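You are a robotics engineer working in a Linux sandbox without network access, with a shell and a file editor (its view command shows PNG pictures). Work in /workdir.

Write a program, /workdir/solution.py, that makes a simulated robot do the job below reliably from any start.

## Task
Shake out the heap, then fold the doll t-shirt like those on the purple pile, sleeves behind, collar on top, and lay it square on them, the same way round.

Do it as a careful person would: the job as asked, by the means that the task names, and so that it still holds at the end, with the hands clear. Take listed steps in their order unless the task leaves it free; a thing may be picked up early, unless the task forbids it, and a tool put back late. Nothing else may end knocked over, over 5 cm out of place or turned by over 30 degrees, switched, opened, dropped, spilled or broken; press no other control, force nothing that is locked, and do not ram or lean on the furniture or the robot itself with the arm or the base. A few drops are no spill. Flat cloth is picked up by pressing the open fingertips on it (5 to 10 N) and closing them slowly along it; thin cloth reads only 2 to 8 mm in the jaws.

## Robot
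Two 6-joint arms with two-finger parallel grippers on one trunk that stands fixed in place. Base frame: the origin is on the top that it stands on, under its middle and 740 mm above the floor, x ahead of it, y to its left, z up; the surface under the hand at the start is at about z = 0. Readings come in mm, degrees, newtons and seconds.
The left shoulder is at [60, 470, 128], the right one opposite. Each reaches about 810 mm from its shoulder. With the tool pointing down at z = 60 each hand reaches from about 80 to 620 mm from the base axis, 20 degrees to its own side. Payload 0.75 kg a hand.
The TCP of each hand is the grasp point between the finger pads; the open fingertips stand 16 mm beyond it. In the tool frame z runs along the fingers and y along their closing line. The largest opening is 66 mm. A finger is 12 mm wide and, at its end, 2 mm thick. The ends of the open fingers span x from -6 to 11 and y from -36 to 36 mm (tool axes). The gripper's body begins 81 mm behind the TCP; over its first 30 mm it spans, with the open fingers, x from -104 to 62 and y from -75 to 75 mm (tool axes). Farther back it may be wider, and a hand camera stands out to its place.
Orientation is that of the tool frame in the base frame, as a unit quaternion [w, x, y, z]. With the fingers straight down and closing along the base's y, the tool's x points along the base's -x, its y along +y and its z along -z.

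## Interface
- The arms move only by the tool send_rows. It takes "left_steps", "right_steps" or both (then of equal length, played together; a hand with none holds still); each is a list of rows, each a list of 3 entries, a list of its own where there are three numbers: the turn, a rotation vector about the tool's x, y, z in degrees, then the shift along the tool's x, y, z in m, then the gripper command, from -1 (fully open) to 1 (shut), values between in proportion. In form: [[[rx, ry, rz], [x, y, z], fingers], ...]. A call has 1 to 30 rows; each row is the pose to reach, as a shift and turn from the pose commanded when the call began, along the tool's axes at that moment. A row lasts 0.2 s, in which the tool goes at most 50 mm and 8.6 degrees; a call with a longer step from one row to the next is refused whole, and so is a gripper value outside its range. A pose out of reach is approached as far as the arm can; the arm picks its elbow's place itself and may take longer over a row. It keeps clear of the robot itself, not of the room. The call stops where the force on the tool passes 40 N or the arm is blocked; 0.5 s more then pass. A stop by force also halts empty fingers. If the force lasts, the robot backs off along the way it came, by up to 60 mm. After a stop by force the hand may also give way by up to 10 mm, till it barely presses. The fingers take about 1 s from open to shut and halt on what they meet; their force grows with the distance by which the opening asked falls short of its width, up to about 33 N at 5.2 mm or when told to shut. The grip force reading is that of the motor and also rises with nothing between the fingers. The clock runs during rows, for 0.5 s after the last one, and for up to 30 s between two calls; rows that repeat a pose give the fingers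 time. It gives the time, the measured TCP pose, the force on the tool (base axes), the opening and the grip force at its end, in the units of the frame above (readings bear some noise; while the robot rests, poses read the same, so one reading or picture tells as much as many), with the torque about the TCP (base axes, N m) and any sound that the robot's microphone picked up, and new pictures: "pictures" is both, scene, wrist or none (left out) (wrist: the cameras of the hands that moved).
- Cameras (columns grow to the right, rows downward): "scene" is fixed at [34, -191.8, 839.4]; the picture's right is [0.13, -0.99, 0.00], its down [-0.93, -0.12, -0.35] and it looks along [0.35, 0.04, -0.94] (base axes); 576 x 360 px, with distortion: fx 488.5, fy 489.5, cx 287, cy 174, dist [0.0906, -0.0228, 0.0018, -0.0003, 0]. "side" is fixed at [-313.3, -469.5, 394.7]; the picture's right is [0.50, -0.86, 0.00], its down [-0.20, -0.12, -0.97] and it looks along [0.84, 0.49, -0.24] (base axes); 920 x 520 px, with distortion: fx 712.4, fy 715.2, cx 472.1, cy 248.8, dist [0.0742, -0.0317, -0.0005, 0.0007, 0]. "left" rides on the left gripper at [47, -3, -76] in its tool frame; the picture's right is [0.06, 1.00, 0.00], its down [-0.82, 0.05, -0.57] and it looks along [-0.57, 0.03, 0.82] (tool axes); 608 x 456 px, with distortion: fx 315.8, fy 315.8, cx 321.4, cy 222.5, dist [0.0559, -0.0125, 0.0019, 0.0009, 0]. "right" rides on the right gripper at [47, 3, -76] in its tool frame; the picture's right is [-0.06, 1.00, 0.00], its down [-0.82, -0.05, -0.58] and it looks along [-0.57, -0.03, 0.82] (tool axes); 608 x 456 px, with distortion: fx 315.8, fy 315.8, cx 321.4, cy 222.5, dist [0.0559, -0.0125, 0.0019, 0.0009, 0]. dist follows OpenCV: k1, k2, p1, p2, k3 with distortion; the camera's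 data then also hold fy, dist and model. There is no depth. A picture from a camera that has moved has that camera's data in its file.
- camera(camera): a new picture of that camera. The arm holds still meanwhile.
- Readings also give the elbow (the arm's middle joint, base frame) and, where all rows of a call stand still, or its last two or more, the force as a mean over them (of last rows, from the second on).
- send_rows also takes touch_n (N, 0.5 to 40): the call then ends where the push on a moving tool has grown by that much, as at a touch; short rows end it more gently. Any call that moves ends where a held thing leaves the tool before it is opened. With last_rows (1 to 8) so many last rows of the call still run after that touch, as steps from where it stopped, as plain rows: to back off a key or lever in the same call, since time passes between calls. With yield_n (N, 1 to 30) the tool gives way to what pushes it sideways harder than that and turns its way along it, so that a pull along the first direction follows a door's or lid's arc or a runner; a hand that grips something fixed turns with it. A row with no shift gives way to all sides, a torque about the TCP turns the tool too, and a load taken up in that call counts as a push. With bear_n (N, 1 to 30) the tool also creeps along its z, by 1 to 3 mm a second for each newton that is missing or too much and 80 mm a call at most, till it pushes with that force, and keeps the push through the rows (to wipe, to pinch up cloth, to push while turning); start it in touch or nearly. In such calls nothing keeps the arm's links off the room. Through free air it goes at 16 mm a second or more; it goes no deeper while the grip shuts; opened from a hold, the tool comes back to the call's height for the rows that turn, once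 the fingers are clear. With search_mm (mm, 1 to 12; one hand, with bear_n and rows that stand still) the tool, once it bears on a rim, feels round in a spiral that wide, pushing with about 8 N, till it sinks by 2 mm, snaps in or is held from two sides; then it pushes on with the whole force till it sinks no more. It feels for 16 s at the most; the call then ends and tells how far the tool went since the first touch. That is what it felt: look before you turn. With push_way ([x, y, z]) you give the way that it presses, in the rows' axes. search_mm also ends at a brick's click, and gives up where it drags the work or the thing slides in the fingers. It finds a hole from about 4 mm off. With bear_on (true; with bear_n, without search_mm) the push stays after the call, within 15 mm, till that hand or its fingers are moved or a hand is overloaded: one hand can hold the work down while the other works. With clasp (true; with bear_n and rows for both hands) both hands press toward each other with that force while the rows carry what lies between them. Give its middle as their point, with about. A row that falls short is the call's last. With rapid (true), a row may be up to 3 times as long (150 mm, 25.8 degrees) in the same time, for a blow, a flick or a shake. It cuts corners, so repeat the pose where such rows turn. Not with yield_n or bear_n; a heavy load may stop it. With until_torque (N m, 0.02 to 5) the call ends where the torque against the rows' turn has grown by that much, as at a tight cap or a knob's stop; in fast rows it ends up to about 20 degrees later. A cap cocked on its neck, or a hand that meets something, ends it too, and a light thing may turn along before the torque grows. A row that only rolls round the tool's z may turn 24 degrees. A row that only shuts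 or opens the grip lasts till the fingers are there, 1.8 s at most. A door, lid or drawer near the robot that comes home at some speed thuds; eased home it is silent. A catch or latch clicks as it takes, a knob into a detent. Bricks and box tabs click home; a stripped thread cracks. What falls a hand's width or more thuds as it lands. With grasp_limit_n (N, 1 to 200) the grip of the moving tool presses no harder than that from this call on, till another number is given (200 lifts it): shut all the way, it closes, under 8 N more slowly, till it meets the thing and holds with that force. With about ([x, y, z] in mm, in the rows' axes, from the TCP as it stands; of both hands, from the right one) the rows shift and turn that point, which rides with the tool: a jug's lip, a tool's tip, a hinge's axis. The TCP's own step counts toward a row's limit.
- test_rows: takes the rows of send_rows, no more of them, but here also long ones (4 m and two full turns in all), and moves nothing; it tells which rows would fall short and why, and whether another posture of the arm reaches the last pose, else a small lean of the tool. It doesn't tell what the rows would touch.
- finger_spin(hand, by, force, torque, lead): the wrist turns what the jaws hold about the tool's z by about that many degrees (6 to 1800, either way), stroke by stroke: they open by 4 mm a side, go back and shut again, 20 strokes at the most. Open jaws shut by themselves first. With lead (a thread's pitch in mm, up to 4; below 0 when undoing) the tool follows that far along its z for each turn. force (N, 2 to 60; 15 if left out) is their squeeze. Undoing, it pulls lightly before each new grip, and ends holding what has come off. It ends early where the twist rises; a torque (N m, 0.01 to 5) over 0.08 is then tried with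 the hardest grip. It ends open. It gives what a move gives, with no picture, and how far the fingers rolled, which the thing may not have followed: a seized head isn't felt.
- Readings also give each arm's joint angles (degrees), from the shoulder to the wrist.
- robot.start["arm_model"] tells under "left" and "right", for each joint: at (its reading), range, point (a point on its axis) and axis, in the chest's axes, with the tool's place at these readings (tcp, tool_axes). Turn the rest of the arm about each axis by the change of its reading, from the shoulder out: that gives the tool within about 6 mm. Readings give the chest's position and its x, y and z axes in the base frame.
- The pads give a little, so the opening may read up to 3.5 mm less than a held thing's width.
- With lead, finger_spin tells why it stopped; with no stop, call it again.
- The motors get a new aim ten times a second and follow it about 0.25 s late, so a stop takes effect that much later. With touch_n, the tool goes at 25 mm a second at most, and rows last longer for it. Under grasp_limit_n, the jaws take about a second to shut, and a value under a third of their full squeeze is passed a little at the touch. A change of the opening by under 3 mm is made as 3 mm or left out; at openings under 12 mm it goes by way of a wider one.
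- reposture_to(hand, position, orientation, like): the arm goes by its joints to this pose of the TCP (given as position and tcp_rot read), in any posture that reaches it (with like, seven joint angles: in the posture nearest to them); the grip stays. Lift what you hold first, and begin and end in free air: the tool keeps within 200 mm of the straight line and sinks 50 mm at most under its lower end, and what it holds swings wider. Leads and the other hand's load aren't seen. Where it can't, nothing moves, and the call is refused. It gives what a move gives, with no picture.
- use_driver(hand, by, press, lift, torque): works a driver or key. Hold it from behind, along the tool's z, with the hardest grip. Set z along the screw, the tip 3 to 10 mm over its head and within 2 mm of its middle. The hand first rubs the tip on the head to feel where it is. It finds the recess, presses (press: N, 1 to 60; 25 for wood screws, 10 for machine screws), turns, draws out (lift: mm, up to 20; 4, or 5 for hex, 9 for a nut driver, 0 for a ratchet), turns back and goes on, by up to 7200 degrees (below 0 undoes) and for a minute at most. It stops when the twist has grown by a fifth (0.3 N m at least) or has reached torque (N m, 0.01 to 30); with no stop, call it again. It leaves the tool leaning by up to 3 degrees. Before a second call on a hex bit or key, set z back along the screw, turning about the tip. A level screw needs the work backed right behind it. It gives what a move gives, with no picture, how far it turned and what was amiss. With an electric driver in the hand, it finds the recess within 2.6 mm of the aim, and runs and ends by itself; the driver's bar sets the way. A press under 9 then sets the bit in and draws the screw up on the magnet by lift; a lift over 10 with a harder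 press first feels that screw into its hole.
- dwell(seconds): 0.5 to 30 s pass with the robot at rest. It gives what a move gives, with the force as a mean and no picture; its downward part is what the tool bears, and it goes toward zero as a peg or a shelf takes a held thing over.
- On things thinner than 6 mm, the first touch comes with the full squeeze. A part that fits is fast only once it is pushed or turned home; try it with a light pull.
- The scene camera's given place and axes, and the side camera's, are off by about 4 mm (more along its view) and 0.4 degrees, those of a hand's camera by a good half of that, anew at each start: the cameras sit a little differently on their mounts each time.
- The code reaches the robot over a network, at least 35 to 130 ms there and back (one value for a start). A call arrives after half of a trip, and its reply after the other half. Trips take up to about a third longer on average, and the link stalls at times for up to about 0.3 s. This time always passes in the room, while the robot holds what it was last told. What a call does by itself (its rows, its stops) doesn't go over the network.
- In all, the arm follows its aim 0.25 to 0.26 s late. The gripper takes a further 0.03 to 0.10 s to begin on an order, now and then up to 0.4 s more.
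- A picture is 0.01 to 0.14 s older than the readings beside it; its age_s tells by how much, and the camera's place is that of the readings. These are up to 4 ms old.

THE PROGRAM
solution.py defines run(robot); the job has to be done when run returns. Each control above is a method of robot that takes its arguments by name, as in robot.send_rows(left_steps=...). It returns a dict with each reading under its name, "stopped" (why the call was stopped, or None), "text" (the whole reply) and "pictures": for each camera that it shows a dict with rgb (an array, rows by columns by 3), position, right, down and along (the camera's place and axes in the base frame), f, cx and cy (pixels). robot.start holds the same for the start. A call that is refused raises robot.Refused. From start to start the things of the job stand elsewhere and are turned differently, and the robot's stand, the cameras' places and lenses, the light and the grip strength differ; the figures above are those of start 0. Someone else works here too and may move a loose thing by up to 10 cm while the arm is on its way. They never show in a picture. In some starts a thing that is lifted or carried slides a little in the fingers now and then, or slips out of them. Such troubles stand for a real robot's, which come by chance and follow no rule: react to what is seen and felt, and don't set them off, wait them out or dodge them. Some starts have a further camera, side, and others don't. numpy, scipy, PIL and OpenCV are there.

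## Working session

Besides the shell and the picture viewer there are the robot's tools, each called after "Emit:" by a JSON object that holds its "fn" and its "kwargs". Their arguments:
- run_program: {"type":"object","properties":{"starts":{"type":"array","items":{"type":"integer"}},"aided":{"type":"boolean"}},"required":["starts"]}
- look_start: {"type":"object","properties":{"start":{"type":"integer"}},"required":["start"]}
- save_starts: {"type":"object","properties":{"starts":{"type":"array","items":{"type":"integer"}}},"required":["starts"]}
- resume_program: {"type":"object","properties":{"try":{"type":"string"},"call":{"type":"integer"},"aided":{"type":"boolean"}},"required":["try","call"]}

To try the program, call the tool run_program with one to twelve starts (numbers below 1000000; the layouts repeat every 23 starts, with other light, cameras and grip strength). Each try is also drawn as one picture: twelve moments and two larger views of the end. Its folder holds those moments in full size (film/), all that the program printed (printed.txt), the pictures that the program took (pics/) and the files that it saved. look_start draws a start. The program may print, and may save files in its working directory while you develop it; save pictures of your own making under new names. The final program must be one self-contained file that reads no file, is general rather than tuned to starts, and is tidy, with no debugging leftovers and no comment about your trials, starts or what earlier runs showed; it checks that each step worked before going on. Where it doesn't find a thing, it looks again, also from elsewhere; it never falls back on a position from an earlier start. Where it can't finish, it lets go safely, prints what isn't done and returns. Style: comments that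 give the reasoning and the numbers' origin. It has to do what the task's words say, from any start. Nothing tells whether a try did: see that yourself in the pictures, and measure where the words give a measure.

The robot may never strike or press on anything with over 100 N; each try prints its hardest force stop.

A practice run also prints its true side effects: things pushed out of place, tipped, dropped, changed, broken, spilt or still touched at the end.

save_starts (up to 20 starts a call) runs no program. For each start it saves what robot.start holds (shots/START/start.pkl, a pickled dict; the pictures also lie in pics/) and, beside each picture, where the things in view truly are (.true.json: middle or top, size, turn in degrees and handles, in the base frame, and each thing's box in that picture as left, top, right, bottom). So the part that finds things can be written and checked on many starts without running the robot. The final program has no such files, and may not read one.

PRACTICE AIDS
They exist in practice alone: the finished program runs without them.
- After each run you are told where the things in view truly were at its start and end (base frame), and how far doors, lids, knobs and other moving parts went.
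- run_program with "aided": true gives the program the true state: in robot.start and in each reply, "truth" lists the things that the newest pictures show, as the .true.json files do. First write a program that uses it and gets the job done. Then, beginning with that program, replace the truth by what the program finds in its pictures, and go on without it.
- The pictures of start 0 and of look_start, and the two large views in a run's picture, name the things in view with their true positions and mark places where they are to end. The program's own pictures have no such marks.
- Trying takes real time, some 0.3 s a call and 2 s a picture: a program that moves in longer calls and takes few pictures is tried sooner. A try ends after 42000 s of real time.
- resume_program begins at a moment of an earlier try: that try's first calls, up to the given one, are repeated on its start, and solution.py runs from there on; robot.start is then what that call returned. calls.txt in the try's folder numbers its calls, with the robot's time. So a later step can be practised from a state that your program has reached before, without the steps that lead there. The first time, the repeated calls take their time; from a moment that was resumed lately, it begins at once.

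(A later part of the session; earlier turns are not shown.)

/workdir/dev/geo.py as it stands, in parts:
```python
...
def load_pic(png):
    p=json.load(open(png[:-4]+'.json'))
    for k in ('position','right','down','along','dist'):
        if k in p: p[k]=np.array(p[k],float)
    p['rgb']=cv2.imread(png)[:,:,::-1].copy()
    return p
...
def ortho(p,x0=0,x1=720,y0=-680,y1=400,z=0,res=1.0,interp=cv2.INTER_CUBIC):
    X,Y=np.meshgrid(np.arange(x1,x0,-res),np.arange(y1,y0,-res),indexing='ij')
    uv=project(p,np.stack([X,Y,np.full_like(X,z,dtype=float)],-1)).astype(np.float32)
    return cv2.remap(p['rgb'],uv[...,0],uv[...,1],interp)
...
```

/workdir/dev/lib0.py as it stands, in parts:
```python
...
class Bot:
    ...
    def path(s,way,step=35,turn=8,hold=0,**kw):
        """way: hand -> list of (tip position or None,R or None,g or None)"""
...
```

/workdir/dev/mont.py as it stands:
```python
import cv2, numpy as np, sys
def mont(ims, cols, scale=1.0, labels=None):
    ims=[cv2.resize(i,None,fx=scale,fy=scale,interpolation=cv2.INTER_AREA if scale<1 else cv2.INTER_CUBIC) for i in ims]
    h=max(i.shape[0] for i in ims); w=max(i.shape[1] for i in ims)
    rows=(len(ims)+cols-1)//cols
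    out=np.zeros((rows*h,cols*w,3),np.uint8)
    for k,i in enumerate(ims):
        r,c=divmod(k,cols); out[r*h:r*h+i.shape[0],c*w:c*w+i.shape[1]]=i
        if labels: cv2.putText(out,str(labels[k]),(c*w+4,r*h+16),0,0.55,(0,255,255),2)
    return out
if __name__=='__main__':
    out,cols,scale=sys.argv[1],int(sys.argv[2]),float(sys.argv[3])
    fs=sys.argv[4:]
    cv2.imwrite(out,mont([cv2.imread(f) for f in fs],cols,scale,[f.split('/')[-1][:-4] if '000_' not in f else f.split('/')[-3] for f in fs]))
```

Emit:
{"fn": "run_program", "kwargs": {"starts": [0,1,2,3,4,5,6,7,8,9,10,11], "aided": true}}

```text
start 0: the program crashed; ended at 21 s after 7 calls; force stops 0; side effects: doll tee is still touched; picture: runs/014_start0/film.png
truly, at the start (base frame, mm): purple doll t-shirt middle [400.0, -124.0, 21.0], its own corners (two of the hem, then the upper outer ends) [[365.0, -219.0, 2.0], [409.0, -189.0, 21.0], [513.0, -172.0, 3.0], [336.0, -48.0, 1.0]], the middle of its top edge [491.0, -126.0, 8.0], 26% lying open; scrap tray middle [235.0, 200.0, 11.0], turned -86.0 degrees; blue eye middle [314.0, 317.0, 64.0], turned -90.0 degrees; folded doll t-shirt middle [313.0, -485.0, 30.0], turned -68.0 degrees; folded doll t-shirt middle [319.0, -473.0, 10.0], turned -70.0 degrees
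truly, at the end (base frame, mm): purple doll t-shirt middle [404.0, -124.0, 20.0], its own corners (two of the hem, then the upper outer ends) [[363.0, -218.0, 2.0], [411.0, -188.0, 23.0], [511.0, -166.0, 1.0], [337.0, -56.0, 1.0]], the middle of its top edge [491.0, -129.0, 1.0], 26% lying open; scrap tray middle [235.0, 200.0, 11.0], turned -86.0 degrees; folded doll t-shirt middle [319.0, -473.0, 10.0], turned -70.0 degrees; folded doll t-shirt middle [313.0, -485.0, 30.0], turned -68.0 degrees; blue eye middle [314.0, 317.0, 64.0], turned -90.0 degrees
Traceback (most recent call last):
  File "solution.py", line 594, in run
    open_by_ends(arms, mask)
    ~~~~~~~~~~~~^^^^^^^^^^^^
  File "solution.py", line 487, in open_by_ends
    take(arms, mask, choose({hand: grasp_options(hand, depth, end, 0.0, 90.0, 42.0, 38.0, yaw=radial(hand, end)) for hand, end in zip(HANDS, ends)}))
    ~~~~^^^^^^^^^^^^^^^^^^^^^^^^^^^^^^^^^^^^^^^^^^^^^^^^^^^^^^^^^^^^^^^^^^^^^^^^^^^^^^^^^^^^^^^^^^^^^^^^^^^^^^^^^^^^^^^^^^^^^^^^^^^^^^^^^^^^^^^^^^^^^
  File "solution.py", line 436, in take
    arms.pinch({hand: grasps[hand].sweep for hand in aims}); rep(arms, 'pinch', aims)
    ~~~~~~~~~~^^^^^^^^^^^^^^^^^^^^^^^^^^^^^^^^^^^^^^^^^^^^^
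  File "solution.py", line 190, in pinch
    return self.play(rows, bear_n=force, push_way=(down / np.linalg.norm(down)).tolist())
           ~~~~~~~~~^^^^^^^^^^^^^^^^^^^^^^^^^^^^^^^^^^^^^^^^^^^^^^^^^^^^^^^^^^^^^^^^^^^^^
  File "solution.py", line 155, in play
    reply = self.robot.send_rows(**steps, **options)
Refused: the controller broke the call off; the robot may have moved

start 1: the program ran to its end; ended at 55 s after 20 calls; force stops 0; side effects: none; picture: runs/014_start1/film.png
truly, at the start (base frame, mm): purple doll t-shirt middle [340.0, -197.0, 21.0], its own corners (two of the hem, then the upper outer ends) [[264.0, -264.0, 2.0], [317.0, -258.0, 21.0], [416.0, -293.0, 3.0], [320.0, -99.0, 1.0]], the middle of its top edge [419.0, -243.0, 8.0], 27% lying open; folded doll t-shirt middle [398.0, -467.0, 30.0], turned -112.0 degrees; folded doll t-shirt middle [406.0, -472.0, 10.0], turned -114.0 degrees; scrap tray middle [235.0, 200.0, 11.0], turned -86.0 degrees; blue eye middle [314.0, 317.0, 64.0], turned -90.0 degrees; blue eye middle [314.0, 353.0, 64.0], turned -90.0 degrees
truly, at the end (base frame, mm): purple doll t-shirt middle [353.0, -62.0, 7.0], its own corners (two of the hem, then the upper outer ends) [[247.0, 76.0, 6.0], [240.0, -184.0, 9.0], [338.0, -250.0, 19.0], [367.0, 126.0, 5.0]], the middle of its top edge [433.0, -70.0, 2.0], 57% lying open; scrap tray middle [235.0, 200.0, 11.0], turned -86.0 degrees; blue eye middle [314.0, 317.0, 64.0], turned -90.0 degrees; folded doll t-shirt middle [398.0, -467.0, 30.0], turned -112.0 degrees; folded doll t-shirt middle [406.0, -472.0, 10.0], turned -114.0 degrees; leaflet middle [589.0, 335.0, 133.0], turned -90.0 degrees
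halt the shirt slipped

start 2: the program ran to its end; ended at 80 s after 28 calls; force stops 0; side effects: none; picture: runs/014_start2/film.png
truly, at the start (base frame, mm): purple doll t-shirt middle [373.0, -123.0, 21.0], its own corners (two of the hem, then the upper outer ends) [[324.0, -210.0, 2.0], [371.0, -188.0, 21.0], [477.0, -189.0, 3.0], [323.0, -36.0, 1.0]], the middle of its top edge [463.0, -140.0, 8.0], 27% lying open; blue eye middle [314.0, 353.0, 64.0], turned -90.0 degrees; blue eye middle [314.0, 317.0, 64.0], turned -90.0 degrees; leaflet middle [589.0, 335.0, 133.0], turned -90.0 degrees; folded doll t-shirt middle [263.0, -432.0, 30.0], turned -84.0 degrees; folded doll t-shirt middle [273.0, -425.0, 10.0], turned -86.0 degrees; scrap tray middle [235.0, 200.0, 11.0], turned -86.0 degrees
truly, at the end (base frame, mm): purple doll t-shirt middle [269.0, -157.0, 10.0], its own corners (two of the hem, then the upper outer ends) [[152.0, -77.0, 1.0], [318.0, 19.0, 2.0], [463.0, -218.0, 15.0], [107.0, -187.0, 19.0]], the middle of its top edge [275.0, -157.0, 16.0], 58% lying open; blue eye middle [314.0, 353.0, 64.0], turned -90.0 degrees; blue eye middle [314.0, 317.0, 64.0], turned -90.0 degrees; folded doll t-shirt middle [263.0, -432.0, 30.0], turned -84.0 degrees; folded doll t-shirt middle [273.0, -425.0, 10.0], turned -86.0 degrees; scrap tray middle [235.0, 200.0, 11.0], turned -86.0 degrees; leaflet middle [589.0, 335.0, 133.0], turned -90.0 degrees
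halt not flat

start 3: the program ran to its end; ended at 76 s after 28 calls; force stops 0; side effects: none; picture: runs/014_start3/film.png
truly, at the start (base frame, mm): purple doll t-shirt middle [383.0, -135.0, 21.0], its own corners (two of the hem, then the upper outer ends) [[299.0, -189.0, 2.0], [351.0, -192.0, 21.0], [444.0, -242.0, 3.0], [380.0, -35.0, 1.0]], the middle of its top edge [455.0, -192.0, 8.0], 27% lying open; blue eye middle [314.0, 353.0, 64.0], turned -90.0 degrees; blue eye middle [314.0, 317.0, 64.0], turned -90.0 degrees; leaflet middle [589.0, 335.0, 133.0], turned -90.0 degrees; folded doll t-shirt middle [301.0, -444.0, 30.0], turned -82.0 degrees; folded doll t-shirt middle [311.0, -435.0, 10.0], turned -85.0 degrees; scrap tray middle [235.0, 200.0, 11.0], turned -86.0 degrees
truly, at the end (base frame, mm): purple doll t-shirt middle [304.0, -166.0, 8.0], its own corners (two of the hem, then the upper outer ends) [[174.0, -63.0, 29.0], [414.0, -36.0, 2.0], [489.0, -173.0, 6.0], [120.0, -187.0, 12.0]], the middle of its top edge [315.0, -258.0, 2.0], 60% lying open; blue eye middle [314.0, 353.0, 64.0], turned -90.0 degrees; blue eye middle [314.0, 317.0, 64.0], turned -90.0 degrees; folded doll t-shirt middle [301.0, -444.0, 30.0], turned -82.0 degrees; folded doll t-shirt middle [311.0, -435.0, 10.0], turned -85.0 degrees; scrap tray middle [235.0, 200.0, 11.0], turned -86.0 degrees; leaflet middle [589.0, 335.0, 133.0], turned -90.0 degrees
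halt not flat

start 4: the program ran to its end; ended at 18 s after 8 calls; force stops 0; side effects: doll tee is still touched; picture: runs/014_start4/film.png
truly, at the start (base frame, mm): purple doll t-shirt middle [297.0, -161.0, 21.0], its own corners (two of the hem, then the upper outer ends) [[255.0, -252.0, 2.0], [301.0, -226.0, 21.0], [406.0, -218.0, 3.0], [240.0, -79.0, 1.0]], the middle of its top edge [388.0, -170.0, 8.0], 26% lying open; blue eye middle [314.0, 353.0, 64.0], turned -90.0 degrees; folded doll t-shirt middle [339.0, -481.0, 30.0], turned -104.0 degrees; blue eye middle [314.0, 317.0, 64.0], turned -90.0 degrees; folded doll t-shirt middle [348.0, -487.0, 10.0], turned -107.0 degrees; leaflet middle [589.0, 335.0, 133.0], turned -90.0 degrees; scrap tray middle [235.0, 200.0, 11.0], turned -86.0 degrees
truly, at the end (base frame, mm): purple doll t-shirt middle [320.0, -170.0, 162.0], its own corners (two of the hem, then the upper outer ends) [[332.0, -144.0, 2.0], [250.0, -170.0, 129.0], [337.0, -176.0, 374.0], [296.0, -227.0, 1.0]], the middle of its top edge [378.0, -187.0, 181.0], 12% lying open; scrap tray middle [235.0, 200.0, 11.0], turned -86.0 degrees; blue eye middle [314.0, 317.0, 64.0], turned -90.0 degrees; blue eye middle [314.0, 353.0, 64.0], turned -90.0 degrees; leaflet middle [589.0, 335.0, 133.0], turned -90.0 degrees
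halt the shirt slipped

start 5: the program ran to its end; ended at 64 s after 28 calls; force stops 0; side effects: none; picture: runs/014_start5/film.png
truly, at the start (base frame, mm): purple doll t-shirt middle [311.0, -184.0, 21.0], its own corners (two of the hem, then the upper outer ends) [[251.0, -264.0, 2.0], [301.0, -248.0, 21.0], [406.0, -262.0, 3.0], [272.0, -92.0, 1.0]], the middle of its top edge [398.0, -212.0, 8.0], 27% lying open; blue eye middle [314.0, 353.0, 64.0], turned -90.0 degrees; blue eye middle [314.0, 317.0, 64.0], turned -90.0 degrees; leaflet middle [589.0, 335.0, 133.0], turned -90.0 degrees; folded doll t-shirt middle [325.0, -430.0, 30.0], turned -92.0 degrees; folded doll t-shirt middle [333.0, -429.0, 10.0], turned -95.0 degrees; scrap tray middle [235.0, 200.0, 11.0], turned -86.0 degrees
truly, at the end (base frame, mm): purple doll t-shirt middle [302.0, -123.0, 7.0], its own corners (two of the hem, then the upper outer ends) [[137.0, 13.0, 9.0], [385.0, 51.0, 2.0], [478.0, -202.0, 1.0], [127.0, -184.0, 5.0]], the middle of its top edge [322.0, -150.0, 15.0], 74% lying open; blue eye middle [314.0, 353.0, 64.0], turned -90.0 degrees; blue eye middle [314.0, 317.0, 64.0], turned -90.0 degrees; folded doll t-shirt middle [325.0, -430.0, 30.0], turned -92.0 degrees; folded doll t-shirt middle [333.0, -429.0, 10.0], turned -95.0 degrees; scrap tray middle [235.0, 200.0, 11.0], turned -86.0 degrees; leaflet middle [589.0, 335.0, 133.0], turned -90.0 degrees
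halt not flat

start 6: the program crashed; ended at 21 s after 7 calls; force stops 0; side effects: doll tee is still touched; picture: runs/014_start6/film.png
truly, at the start (base frame, mm): purple doll t-shirt middle [358.0, -202.0, 21.0], its own corners (two of the hem, then the upper outer ends) [[282.0, -268.0, 2.0], [334.0, -263.0, 21.0], [434.0, -299.0, 3.0], [339.0, -104.0, 1.0]], the middle of its top edge [437.0, -248.0, 8.0], 27% lying open; blue eye middle [314.0, 353.0, 64.0], turned -90.0 degrees; blue eye middle [314.0, 317.0, 64.0], turned -90.0 degrees; leaflet middle [589.0, 335.0, 133.0], turned -90.0 degrees; folded doll t-shirt middle [392.0, -432.0, 30.0], turned -105.0 degrees; folded doll t-shirt middle [400.0, -438.0, 10.0], turned -108.0 degrees; scrap tray middle [235.0, 200.0, 11.0], turned -86.0 degrees
truly, at the end (base frame, mm): purple doll t-shirt middle [361.0, -204.0, 20.0], its own corners (two of the hem, then the upper outer ends) [[280.0, -266.0, 2.0], [336.0, -264.0, 22.0], [437.0, -278.0, 1.0], [331.0, -121.0, 1.0]], the middle of its top edge [434.0, -255.0, 1.0], 25% lying open; folded doll t-shirt middle [400.0, -438.0, 10.0], turned -108.0 degrees; folded doll t-shirt middle [392.0, -432.0, 30.0], turned -105.0 degrees; scrap tray middle [235.0, 200.0, 11.0], turned -86.0 degrees; blue eye middle [314.0, 317.0, 64.0], turned -90.0 degrees
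Traceback (most recent call last):
  File "solution.py", line 594, in run
    open_by_ends(arms, mask)
    ~~~~~~~~~~~~^^^^^^^^^^^^
  File "solution.py", line 487, in open_by_ends
    take(arms, mask, choose({hand: grasp_options(hand, depth, end, 0.0, 90.0, 42.0, 38.0, yaw=radial(hand, end)) for hand, end in zip(HANDS, ends)}))
    ~~~~^^^^^^^^^^^^^^^^^^^^^^^^^^^^^^^^^^^^^^^^^^^^^^^^^^^^^^^^^^^^^^^^^^^^^^^^^^^^^^^^^^^^^^^^^^^^^^^^^^^^^^^^^^^^^^^^^^^^^^^^^^^^^^^^^^^^^^^^^^^^^
  File "solution.py", line 436, in take
    arms.pinch({hand: grasps[hand].sweep for hand in aims}); rep(arms, 'pinch', aims)
    ~~~~~~~~~~^^^^^^^^^^^^^^^^^^^^^^^^^^^^^^^^^^^^^^^^^^^^^
  File "solution.py", line 190, in pinch
    return self.play(rows, bear_n=force, push_way=(down / np.linalg.norm(down)).tolist())
           ~~~~~~~~~^^^^^^^^^^^^^^^^^^^^^^^^^^^^^^^^^^^^^^^^^^^^^^^^^^^^^^^^^^^^^^^^^^^^^
  File "solution.py", line 155, in play
    reply = self.robot.send_rows(**steps, **options)
Refused: the controller broke the call off; the robot may have moved

start 7: the program ran to its end; ended at 16 s after 8 calls; force stops 0; side effects: none; picture: runs/014_start7/film.png
truly, at the start (base frame, mm): purple doll t-shirt middle [397.0, -196.0, 21.0], its own corners (two of the hem, then the upper outer ends) [[328.0, -270.0, 2.0], [380.0, -259.0, 21.0], [482.0, -285.0, 3.0], [368.0, -101.0, 1.0]], the middle of its top edge [480.0, -234.0, 8.0], 26% lying open; blue eye middle [314.0, 353.0, 64.0], turned -90.0 degrees; folded doll t-shirt middle [437.0, -415.0, 30.0], turned -52.0 degrees; blue eye middle [314.0, 317.0, 64.0], turned -90.0 degrees; folded doll t-shirt middle [439.0, -409.0, 10.0], turned -54.0 degrees; leaflet middle [589.0, 335.0, 133.0], turned -90.0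 degrees; scrap tray middle [235.0, 200.0, 11.0], turned -86.0 degrees
truly, at the end (base frame, mm): purple doll t-shirt middle [399.0, -197.0, 21.0], its own corners (two of the hem, then the upper outer ends) [[328.0, -270.0, 2.0], [383.0, -260.0, 17.0], [486.0, -287.0, 3.0], [369.0, -102.0, 1.0]], the middle of its top edge [482.0, -235.0, 8.0], 27% lying open; blue eye middle [314.0, 317.0, 64.0], turned -90.0 degrees; blue eye middle [314.0, 353.0, 64.0], turned -90.0 degrees; scrap tray middle [235.0, 200.0, 11.0], turned -86.0 degrees; folded doll t-shirt middle [437.0, -415.0, 30.0], turned -52.0 degrees; folded doll t-shirt middle [439.0, -409.0, 10.0], turned -54.0 degrees
halt the shirt slipped

start 8: the program crashed; ended at 17 s after 7 calls; force stops 0; side effects: doll tee is still touched; picture: runs/014_start8/film.png
truly, at the start (base frame, mm): purple doll t-shirt middle [363.0, -123.0, 21.0], its own corners (two of the hem, then the upper outer ends) [[305.0, -205.0, 2.0], [355.0, -187.0, 21.0], [460.0, -198.0, 3.0], [321.0, -32.0, 1.0]], the middle of its top edge [451.0, -148.0, 8.0], 26% lying open; blue eye middle [314.0, 353.0, 64.0], turned -90.0 degrees; blue eye middle [314.0, 317.0, 64.0], turned -90.0 degrees; leaflet middle [589.0, 335.0, 133.0], turned -90.0 degrees; folded doll t-shirt middle [375.0, -488.0, 30.0], turned -107.0 degrees; folded doll t-shirt middle [383.0, -494.0, 10.0], turned -110.0 degrees; scrap tray middle [235.0, 200.0, 11.0], turned -86.0 degrees
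truly, at the end (base frame, mm): purple doll t-shirt middle [363.0, -117.0, 18.0], its own corners (two of the hem, then the upper outer ends) [[303.0, -201.0, 2.0], [375.0, -183.0, 24.0], [451.0, -193.0, 1.0], [325.0, -31.0, 6.0]], the middle of its top edge [453.0, -144.0, 6.0], 25% lying open; scrap tray middle [235.0, 200.0, 11.0], turned -86.0 degrees; folded doll t-shirt middle [383.0, -494.0, 10.0], turned -110.0 degrees; folded doll t-shirt middle [375.0, -488.0, 30.0], turned -107.0 degrees; blue eye middle [314.0, 353.0, 64.0], turned -90.0 degrees
Traceback (most recent call last):
  File "solution.py", line 594, in run
    open_by_ends(arms, mask)
    ~~~~~~~~~~~~^^^^^^^^^^^^
  File "solution.py", line 487, in open_by_ends
    take(arms, mask, choose({hand: grasp_options(hand, depth, end, 0.0, 90.0, 42.0, 38.0, yaw=radial(hand, end)) for hand, end in zip(HANDS, ends)}))
    ~~~~^^^^^^^^^^^^^^^^^^^^^^^^^^^^^^^^^^^^^^^^^^^^^^^^^^^^^^^^^^^^^^^^^^^^^^^^^^^^^^^^^^^^^^^^^^^^^^^^^^^^^^^^^^^^^^^^^^^^^^^^^^^^^^^^^^^^^^^^^^^^^
  File "solution.py", line 436, in take
    arms.pinch({hand: grasps[hand].sweep for hand in aims}); rep(arms, 'pinch', aims)
    ~~~~~~~~~~^^^^^^^^^^^^^^^^^^^^^^^^^^^^^^^^^^^^^^^^^^^^^
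  File "solution.py", line 190, in pinch
    return self.play(rows, bear_n=force, push_way=(down / np.linalg.norm(down)).tolist())
           ~~~~~~~~~^^^^^^^^^^^^^^^^^^^^^^^^^^^^^^^^^^^^^^^^^^^^^^^^^^^^^^^^^^^^^^^^^^^^^
  File "solution.py", line 155, in play
    reply = self.robot.send_rows(**steps, **options)
Refused: the controller broke the call off; the robot may have moved

start 9: the program ran to its end; ended at 73 s after 28 calls; force stops 0; side effects: none; picture: runs/014_start9/film.png
truly, at the start (base frame, mm): purple doll t-shirt middle [370.0, -113.0, 21.0], its own corners (two of the hem, then the upper outer ends) [[319.0, -200.0, 2.0], [367.0, -178.0, 21.0], [473.0, -180.0, 3.0], [321.0, -26.0, 1.0]], the middle of its top edge [460.0, -131.0, 8.0], 27% lying open; blue eye middle [314.0, 353.0, 64.0], turned -90.0 degrees; blue eye middle [314.0, 317.0, 64.0], turned -90.0 degrees; leaflet middle [589.0, 335.0, 133.0], turned -90.0 degrees; folded doll t-shirt middle [410.0, -411.0, 30.0], turned -61.0 degrees; scrap tray middle [235.0, 200.0, 11.0], turned -86.0 degrees; folded doll t-shirt middle [414.0, -401.0, 10.0], turned -64.0 degrees
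truly, at the end (base frame, mm): purple doll t-shirt middle [334.0, -118.0, 8.0], its own corners (two of the hem, then the upper outer ends) [[304.0, 74.0, 9.0], [401.0, -22.0, 12.0], [470.0, -174.0, 1.0], [219.0, -100.0, 33.0]], the middle of its top edge [310.0, -243.0, 2.0], 69% lying open; blue eye middle [314.0, 353.0, 64.0], turned -90.0 degrees; blue eye middle [314.0, 317.0, 64.0], turned -90.0 degrees; folded doll t-shirt middle [410.0, -411.0, 30.0], turned -61.0 degrees; folded doll t-shirt middle [414.0, -401.0, 10.0], turned -64.0 degrees; scrap tray middle [235.0, 200.0, 11.0], turned -86.0 degrees; leaflet middle [589.0, 335.0, 133.0], turned -90.0 degrees
halt not flat

start 10: the program ran to its end; ended at 145 s after 74 calls; force stops 0; side effects: none; picture: runs/014_start10/film.png
truly, at the start (base frame, mm): purple doll t-shirt middle [326.0, -125.0, 21.0], its own corners (two of the hem, then the upper outer ends) [[254.0, -195.0, 2.0], [306.0, -188.0, 21.0], [407.0, -218.0, 3.0], [302.0, -28.0, 1.0]], the middle of its top edge [407.0, -167.0, 8.0], 27% lying open; scrap tray middle [235.0, 200.0, 11.0], turned -86.0 degrees; folded doll t-shirt middle [377.0, -479.0, 30.0], turned -112.0 degrees; folded doll t-shirt middle [385.0, -483.0, 10.0], turned -115.0 degrees
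truly, at the end (base frame, mm): purple doll t-shirt middle [412.0, -503.0, 55.0], its own corners (two of the hem, then the upper outer ends) [[497.0, -439.0, 40.0], [450.0, -542.0, 28.0], [405.0, -504.0, 53.0], [496.0, -570.0, 44.0]], the middle of its top edge [481.0, -528.0, 33.0], 27% lying open; blue eye middle [314.0, 317.0, 64.0], turned -90.0 degrees; scrap tray middle [235.0, 200.0, 11.0], turned -86.0 degrees; leaflet middle [589.0, 335.0, 133.0], turned -90.0 degrees; folded doll t-shirt middle [377.0, -479.0, 30.0], turned -112.0 degrees; folded doll t-shirt middle [385.0, -483.0, 10.0], turned -115.0 degrees

start 11: the program crashed; ended at 20 s after 7 calls; force stops 0; side effects: doll tee is still touched; picture: runs/014_start11/film.png
truly, at the start (base frame, mm): purple doll t-shirt middle [390.0, -195.0, 21.0], its own corners (two of the hem, then the upper outer ends) [[303.0, -243.0, 2.0], [355.0, -249.0, 21.0], [445.0, -305.0, 3.0], [393.0, -95.0, 1.0]], the middle of its top edge [459.0, -256.0, 8.0], 26% lying open; scrap tray middle [285.0, 200.0, 11.0], turned -86.0 degrees; folded doll t-shirt middle [390.0, -464.0, 30.0], turned -111.0 degrees; folded doll t-shirt middle [399.0, -469.0, 10.0], turned -114.0 degrees
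truly, at the end (base frame, mm): purple doll t-shirt middle [393.0, -199.0, 20.0], its own corners (two of the hem, then the upper outer ends) [[301.0, -242.0, 2.0], [358.0, -252.0, 23.0], [445.0, -289.0, 1.0], [375.0, -122.0, 2.0]], the middle of its top edge [456.0, -257.0, 3.0], 24% lying open; folded doll t-shirt middle [399.0, -469.0, 10.0], turned -114.0 degrees; folded doll t-shirt middle [390.0, -464.0, 30.0], turned -111.0 degrees; scrap tray middle [285.0, 200.0, 11.0], turned -86.0 degrees; blue eye middle [364.0, 317.0, 64.0], turned -90.0 degrees
Traceback (most recent call last):
  File "solution.py", line 594, in run
    open_by_ends(arms, mask)
    ~~~~~~~~~~~~^^^^^^^^^^^^
  File "solution.py", line 487, in open_by_ends
    take(arms, mask, choose({hand: grasp_options(hand, depth, end, 0.0, 90.0, 42.0, 38.0, yaw=radial(hand, end)) for hand, end in zip(HANDS, ends)}))
    ~~~~^^^^^^^^^^^^^^^^^^^^^^^^^^^^^^^^^^^^^^^^^^^^^^^^^^^^^^^^^^^^^^^^^^^^^^^^^^^^^^^^^^^^^^^^^^^^^^^^^^^^^^^^^^^^^^^^^^^^^^^^^^^^^^^^^^^^^^^^^^^^^
  File "solution.py", line 436, in take
    arms.pinch({hand: grasps[hand].sweep for hand in aims}); rep(arms, 'pinch', aims)
    ~~~~~~~~~~^^^^^^^^^^^^^^^^^^^^^^^^^^^^^^^^^^^^^^^^^^^^^
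  File "solution.py", line 190, in pinch
    return self.play(rows, bear_n=force, push_way=(down / np.linalg.norm(down)).tolist())
           ~~~~~~~~~^^^^^^^^^^^^^^^^^^^^^^^^^^^^^^^^^^^^^^^^^^^^^^^^^^^^^^^^^^^^^^^^^^^^^
  File "solution.py", line 155, in play
    reply = self.robot.send_rows(**steps, **options)
Refused: the controller broke the call off; the robot may have moved
```

```bash
cd /workdir; for n in 0 6 8 11 4 7; do echo == $n; tail -3 runs/014_start$n/calls.txt | tr '\n' ';'; echo; tail -n +3 runs/014_start$n/log.txt | cut -c1-190; done; echo; for n in 1 2 3 5 9 10; do echo == $n; awk '{if(p!="" && $2-p>4.5) printf "%s:%.1f ", $1,$2-p; p=$2}' runs/014_start$n/calls.txt; echo; grep -E "^(pinch|LOST|yoke|body|layout|   )" runs/014_start$n/log.txt | cut -c1-150; done
```

```text
== 0
4 6.6 s camera;5 6.8 s camera;6 7.8 s send_rows;
 grasp left [330. -66.] -10.0 [14.8 -2.6] 28.4
 grasp right [ 498. -152.] 30.0 [-4.3 -2.5] 29.3
 offset left [4. 4.] 97.9
 offset right [ 8. -6.] 94.4
== 6
4 6.1 s camera;5 6.2 s camera;6 7.0 s send_rows;
 grasp left [ 332. -124.] -40.0 [ 19.2 -16.1] 28.7
 grasp right [ 438. -282.] -10.0 [ 4.9 -0.9] 28.3
 offset left [-2.  8.] 95.0
 offset right [-0. -2.] 95.7
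== 8
4 6.1 s camera;5 6.2 s camera;6 7.2 s send_rows;
 grasp left [326. -50.] -110.0 [-1.7 -4.7] 28.7
 grasp right [ 452. -186.] 100.0 [-2.6 14.8] 29.3
 offset left [-4. -4.] 89.8
 offset right [-4. -4.] 96.9
== 11
4 6.9 s camera;5 7.1 s camera;6 8.0 s send_rows;
 grasp left [ 386. -114.] -50.0 [ 19.3 -23. ] 30.0
 grasp right [ 458. -286.] -10.0 [ 4.9 -0.9] 29.4
 offset left [-4. -0.] 89.0
 offset right [-4.  4.] 94.4
== 4
6 6.4 s send_rows;7 13.4 s send_rows;8 17.7 s send_rows;
 grasp left [254. -90.] -90.0 [ -0. -10.] 29.1
 grasp right [ 402. -196.] 20.0 [4.7 1.7] 27.7
 offset left [-4. -0.] 97.7
 offset right [-2. -6.] 91.3
pinch t=13.4 | l [265 -88   5] e=[16 -1  7] w=3.7 | r [ 398 -200    3] e=[0 4 7] w=3.0
   TEXT stopped in row 17 (left hand): the held thing left the tool; the commanded pose is now the measured one
LOST t=17.7 | l [333  29  54] e=[0 0 0] w=0.0 | r [ 328 -183  376] e=[0 0 0] w=3.0
HALT the shirt slipped
== 7
6 6.7 s send_rows;7 11.1 s send_rows;8 16.3 s send_rows;
 grasp left [ 360. -120.] -30.0 [ 26. -15.] 29.6
 grasp right [ 478. -270.] 90.0 [-0.  5.] 28.7
 offset left [-2. 10.] 96.6
 offset right [-0. -0.] 92.7
   TEXT stopped in row 10 (left hand): the held thing left the tool; the commanded pose is now the measured one
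pinch t=11.1 | l [ 364 -106    0] e=[0 0 0] w=13.4 | r [ 478 -271    3] e=[0 0 0] w=13.4
LOST t=16.3 | l [318 135 381] e=[-2  5  1] w=0.0 | r [ 321 -218  379] e=[ 1  2 -1] w=0.0
HALT the shirt slipped

== 1
7:11.0 8:6.3 12:6.4 19:4.6 
layout 1 120.0 0
pinch t=19.1 | l [ 309 -125    7] e=[  2 -12   7] w=4.2 | r [ 419 -273    2] e=[1 4 7] w=3.5
yoke [433.  -75.8] 1.0 1.9
   TEXT stopped in row 12 (right hand): the held thing left the tool; the commanded pose is now the measured one
pinch t=53.3 | l [393  32   8] e=[0 0 0] w=9.0 | r [ 382 -192    5] e=[0 0 0] w=5.3
   TEXT stopped in row 5 (left hand): the held thing left the tool; the commanded pose is now the measured one
LOST t=55.4 | l [379  47 141] e=[0 0 0] w=0.0 | r [ 368 -181  138] e=[0 0 0] w=0.0
== 2
7:9.1 8:5.6 12:6.8 19:9.8 26:6.6 
layout 2 142.0 0
pinch t=16.1 | l [315 -49   1] e=[ 1 -4  7] w=4.8 | r [ 471 -160    1] e=[-4  4  7] w=4.4
yoke [425.  -76.3] -2.0 1.5
pinch t=55.1 | l [379  63   7] e=[ 3 -4  7] w=6.5 | r [ 358 -213    2] e=[-4  3  7] w=2.7
   ROOM left -13.5 [162.7 -54.4 133.5] -60.0 [ 16.8 -11.2]
   ROOM left -14.4 [ 162.7 -211.9   54. ] -60.0 [ 19.9 -31.6]
   ROOM left -13.2 [ 162.7 -211.9   80. ] -60.0 [ 20.1 -32.6]
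body [ 360.2 -337.6] -63.0 8.0
== 3
7:6.6 8:6.3 12:6.4 19:14.2 
layout 3 95.0 1
pinch t=12.8 | l [367 -52   1] e=[ 5 -4  7] w=3.1 | r [ 450 -223    1] e=[3 7 7] w=3.4
yoke [417.  -78.6] -4.0 2.4
pinch t=55.9 | l [396   2   2] e=[ 6 -8  7] w=4.2 | r [ 392 -159    3] e=[4 9 7] w=6.2
body [ 315.5 -384.9] -84.0 7.9
== 5
7:5.6 8:4.5 19:5.8 
layout 5 142.0 1
pinch t=13.1 | l [ 285 -108    4] e=[10 -1  7] w=3.2 | r [ 401 -242    5] e=[3 4 7] w=3.5
yoke [437.  -58.3] -2.0 1.0
pinch t=42.4 | l [383  76   3] e=[ 3 -4  7] w=4.2 | r [ 369 -186    3] e=[1 4 7] w=3.5
body [ 317.7 -293.9] -81.0 6.3
== 9
7:9.9 8:5.9 26:7.5 
layout 9 95.0 1
pinch t=17.0 | l [319 -46   6] e=[ 3 -5  7] w=5.5 | r [ 470 -160    1] e=[2 2 7] w=4.8
yoke [431.  -59.7] 2.0 1.4
pinch t=47.2 | l [395  25   9] e=[ 2 -6  7] w=3.2 | r [ 394 -145    4] e=[0 7 7] w=3.9
body [ 534.7 -186.7] -27.0 8.0
== 10
7:9.6 8:6.0 19:5.2 59:5.8 
layout 10 120.0 1
pinch t=17.1 | l [293 -57   5] e=[ -1 -12   7] w=3.8 | r [ 413 -185    3] e=[3 7 7] w=4.0
yoke [449.  -57.7] 2.0 1.1
pinch t=46.5 | l [393  44   5] e=[ -3 -10   7] w=3.2 | r [ 397 -161    5] e=[3 5 7] w=2.8
body [ 309.6 -258. ] -90.0 2.1
pinch t=74.7 | l [405  63   3] e=[ 7 -6  7] w=4.0 | r [ 459 -131   10] e=[10  1  7] w=4.2
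   NEAR 17.6 [357.6  62.6  15.7] [ 343.9 -130.8   22.7]
   NEAR 17.6 [327.6  62.6  43. ] [ 313.9 -130.8   50.1]
   NEAR 17.0 [323.6  62.6  80. ] [ 309.9 -130.8   80. ]
pinch t=90.6 | l [207  66   4] e=[-2 -5  7] w=4.4 | r [ 174 -129    5] e=[-3  4  7] w=3.6
pinch t=107.4 | l [329  46   1] e=[-3  0  7] w=6.4 | r [245  42  -2] e=[10  9  7] w=4.6
pinch t=127.7 | r [307 -87   5] e=[15  6  7] w=5.4
```

```bash
cd /workdir && cat > dev/show.py <<'E'
"""show.py run-prefix starts(comma or all) first count [res cols box]: rectified scene pictures of each try"""
import sys,glob,re,os
sys.path.insert(0,'/workdir/dev')
from geo import *; from mont import mont
pre=sys.argv[1]; st=sys.argv[2]; first=int(sys.argv[3]); n=int(sys.argv[4]); res=float(sys.argv[5]) if len(sys.argv)>5 else 2.0
cols=int(sys.argv[6]) if len(sys.argv)>6 else n
box=eval(sys.argv[7]) if len(sys.argv)>7 else (70,550,-300,180)
ims=[];lab=[]
for d in sorted(glob.glob(f'/workdir/runs/{pre}*'),key=lambda d:(d.split('/')[-1][:3],int(d.split('start')[-1]))):
    if st!='all' and d.split('start')[-1] not in st.split(','): continue
    fs=sorted(glob.glob(d+'/pics/*_scene.png'))[1:][first:][:n]
    for k in range(n):
        if k<len(fs):
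            im=ortho(load_pic(fs[k]),*box,3,res)[:,:,::-1]; im=(255*(im/255.)**.7).astype(np.uint8)
            ims.append(im); lab.append(d.split('start')[-1]+':'+fs[k].split('/')[-1][:3])
        elif fs: ims.append(np.zeros((4,4,3),np.uint8)); lab.append('')
cv2.imwrite('/workdir/view/a.png',mont(ims,cols,1,lab))
E
python3 dev/show.py 014 1,2,3,5,9,10 1 2 1.8 6
```

```text
(no output)
```

View /workdir/view/a.png

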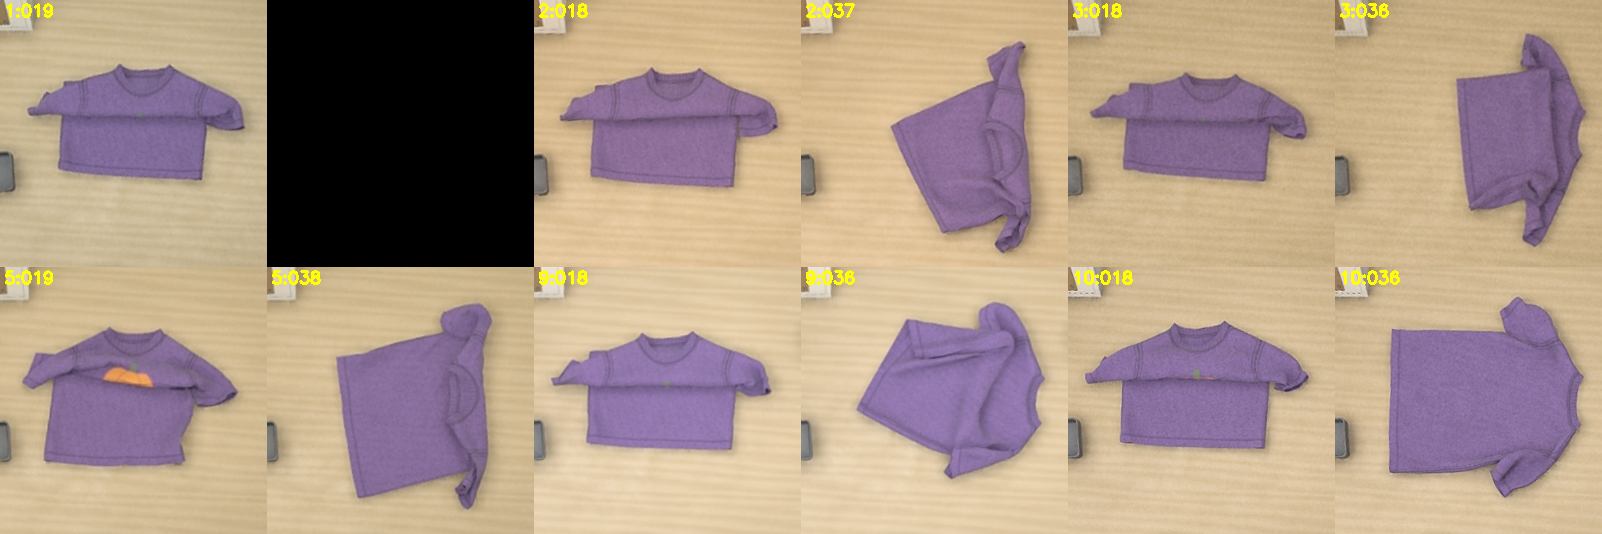

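```bash
cd /workdir && tail -n +14 runs/014_start10/log.txt | grep -v -E "offset|NEAR|grasp" | cut -c1-170; python3 dev/show.py 014 10 2 4 1.1 4 "(110,530,-290,130)"; cp view/a.png view/b.png; python3 -c "
import glob,sys; sys.path.insert(0,'dev')
from mont import *
fs=sorted(glob.glob('runs/014_start10/pics/*_side.png')); print(len(fs), fs[-1:])
f=sorted(glob.glob('runs/014_start10/pics/*_scene.png'))[-1]
from geo import *
im=ortho(load_pic(f),230,560,-630,-330,45,.7)[:,:,::-1]
cv2.imwrite('view/a.png',(255*(im/255.)**.7).astype(np.uint8))"
```

```text
pinch t=46.5 | l [393  44   5] e=[ -3 -10   7] w=3.2 | r [ 397 -161    5] e=[3 5 7] w=2.8
shaken t=53.7 | l [321  66 370] e=[  1  -3 -10] w=3.0 | r [ 319 -154  374] e=[-1  5 -6] w=2.6
oc=[[334, 71, 87], [327, -160, 96], [323, -183, 292], [317, 122, 294]] neck=[356, -38, 378] open=0.18 top=395.0
laid t=60.4 | l [ 206 -185   10] e=[12  5 -4] w=3.2 | r [ 420 -184   16] e=[-2  6  2] w=2.4
LOOK oc=[[180, 82, 13], [427, 82, 3], [468, -158, 1], [145, -130, 17]] neck=[308, -251, 2] open=0.91 top=32.0
body [ 309.6 -258. ] -90.0 2.1
sleeve [-108.   184.4] corner [-334.   126.4]
pinch t=74.7 | l [405  63   3] e=[ 7 -6  7] w=4.0 | r [ 459 -131   10] e=[10  1  7] w=4.2
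 from right [-107.2  147.7]
 from left [-320.6   99.6]
swung t=76.9 | r [ 346 -129   22] e=[ 2  2 -1] w=4.2 | l [358  61   7] e=[ 0 -1 -9] w=3.6
LOOK oc=[[177, 82, 12], [361, 89, 2], [338, -142, 21], [146, -133, 17]] neck=[318, -243, 2] open=0.72 top=34.0
sleeve [-128.  -169.6] corner [-340.  -125.6]
pinch t=90.6 | l [207  66   4] e=[-2 -5  7] w=4.4 | r [ 174 -129    5] e=[-3  4  7] w=3.6
 from right [-125.  -129.4]
 from left [-326.1  -99. ]
swung t=92.9 | r [ 249 -130   19] e=[-4 -1  1] w=3.6 | l [252  67  17] e=[-2  1 -1] w=4.0
LOOK oc=[[186, 82, 11], [361, 89, 2], [337, -142, 21], [257, -150, 21]] neck=[318, -243, 2] open=0.65 top=38.0
pinch t=107.4 | l [329  46   1] e=[-3  0  7] w=6.4 | r [245  42  -2] e=[10  9  7] w=4.6
 from left [-300.    19.5]
 from right [-307.7  -66.3]
swung t=111.4 | l [ 323 -183   25] e=[-6 -1 -1] w=5.2 | r [ 257 -200   20] e=[11  2 -2] w=4.0
LOOK oc=[[205, -207, 36], [342, -176, 40], [334, -147, 16], [256, -151, 10]] neck=[315, -241, 2] open=0.35 top=47.0
packet [-192.  -115.6] [-6.  94.4] -192.0
pinch t=127.7 | r [307 -87   5] e=[15  6  7] w=5.4
laid t=140.0 | r [ 328 -455   55] e=[12 -1 -3] w=4.6
END oc=[[497, -439, 40], [450, -542, 28], [405, -504, 53], [496, -570, 44]] neck=[481, -528, 33] open=0.27 top=105.0
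10 ['runs/014_start10/pics/092_side.png']
```

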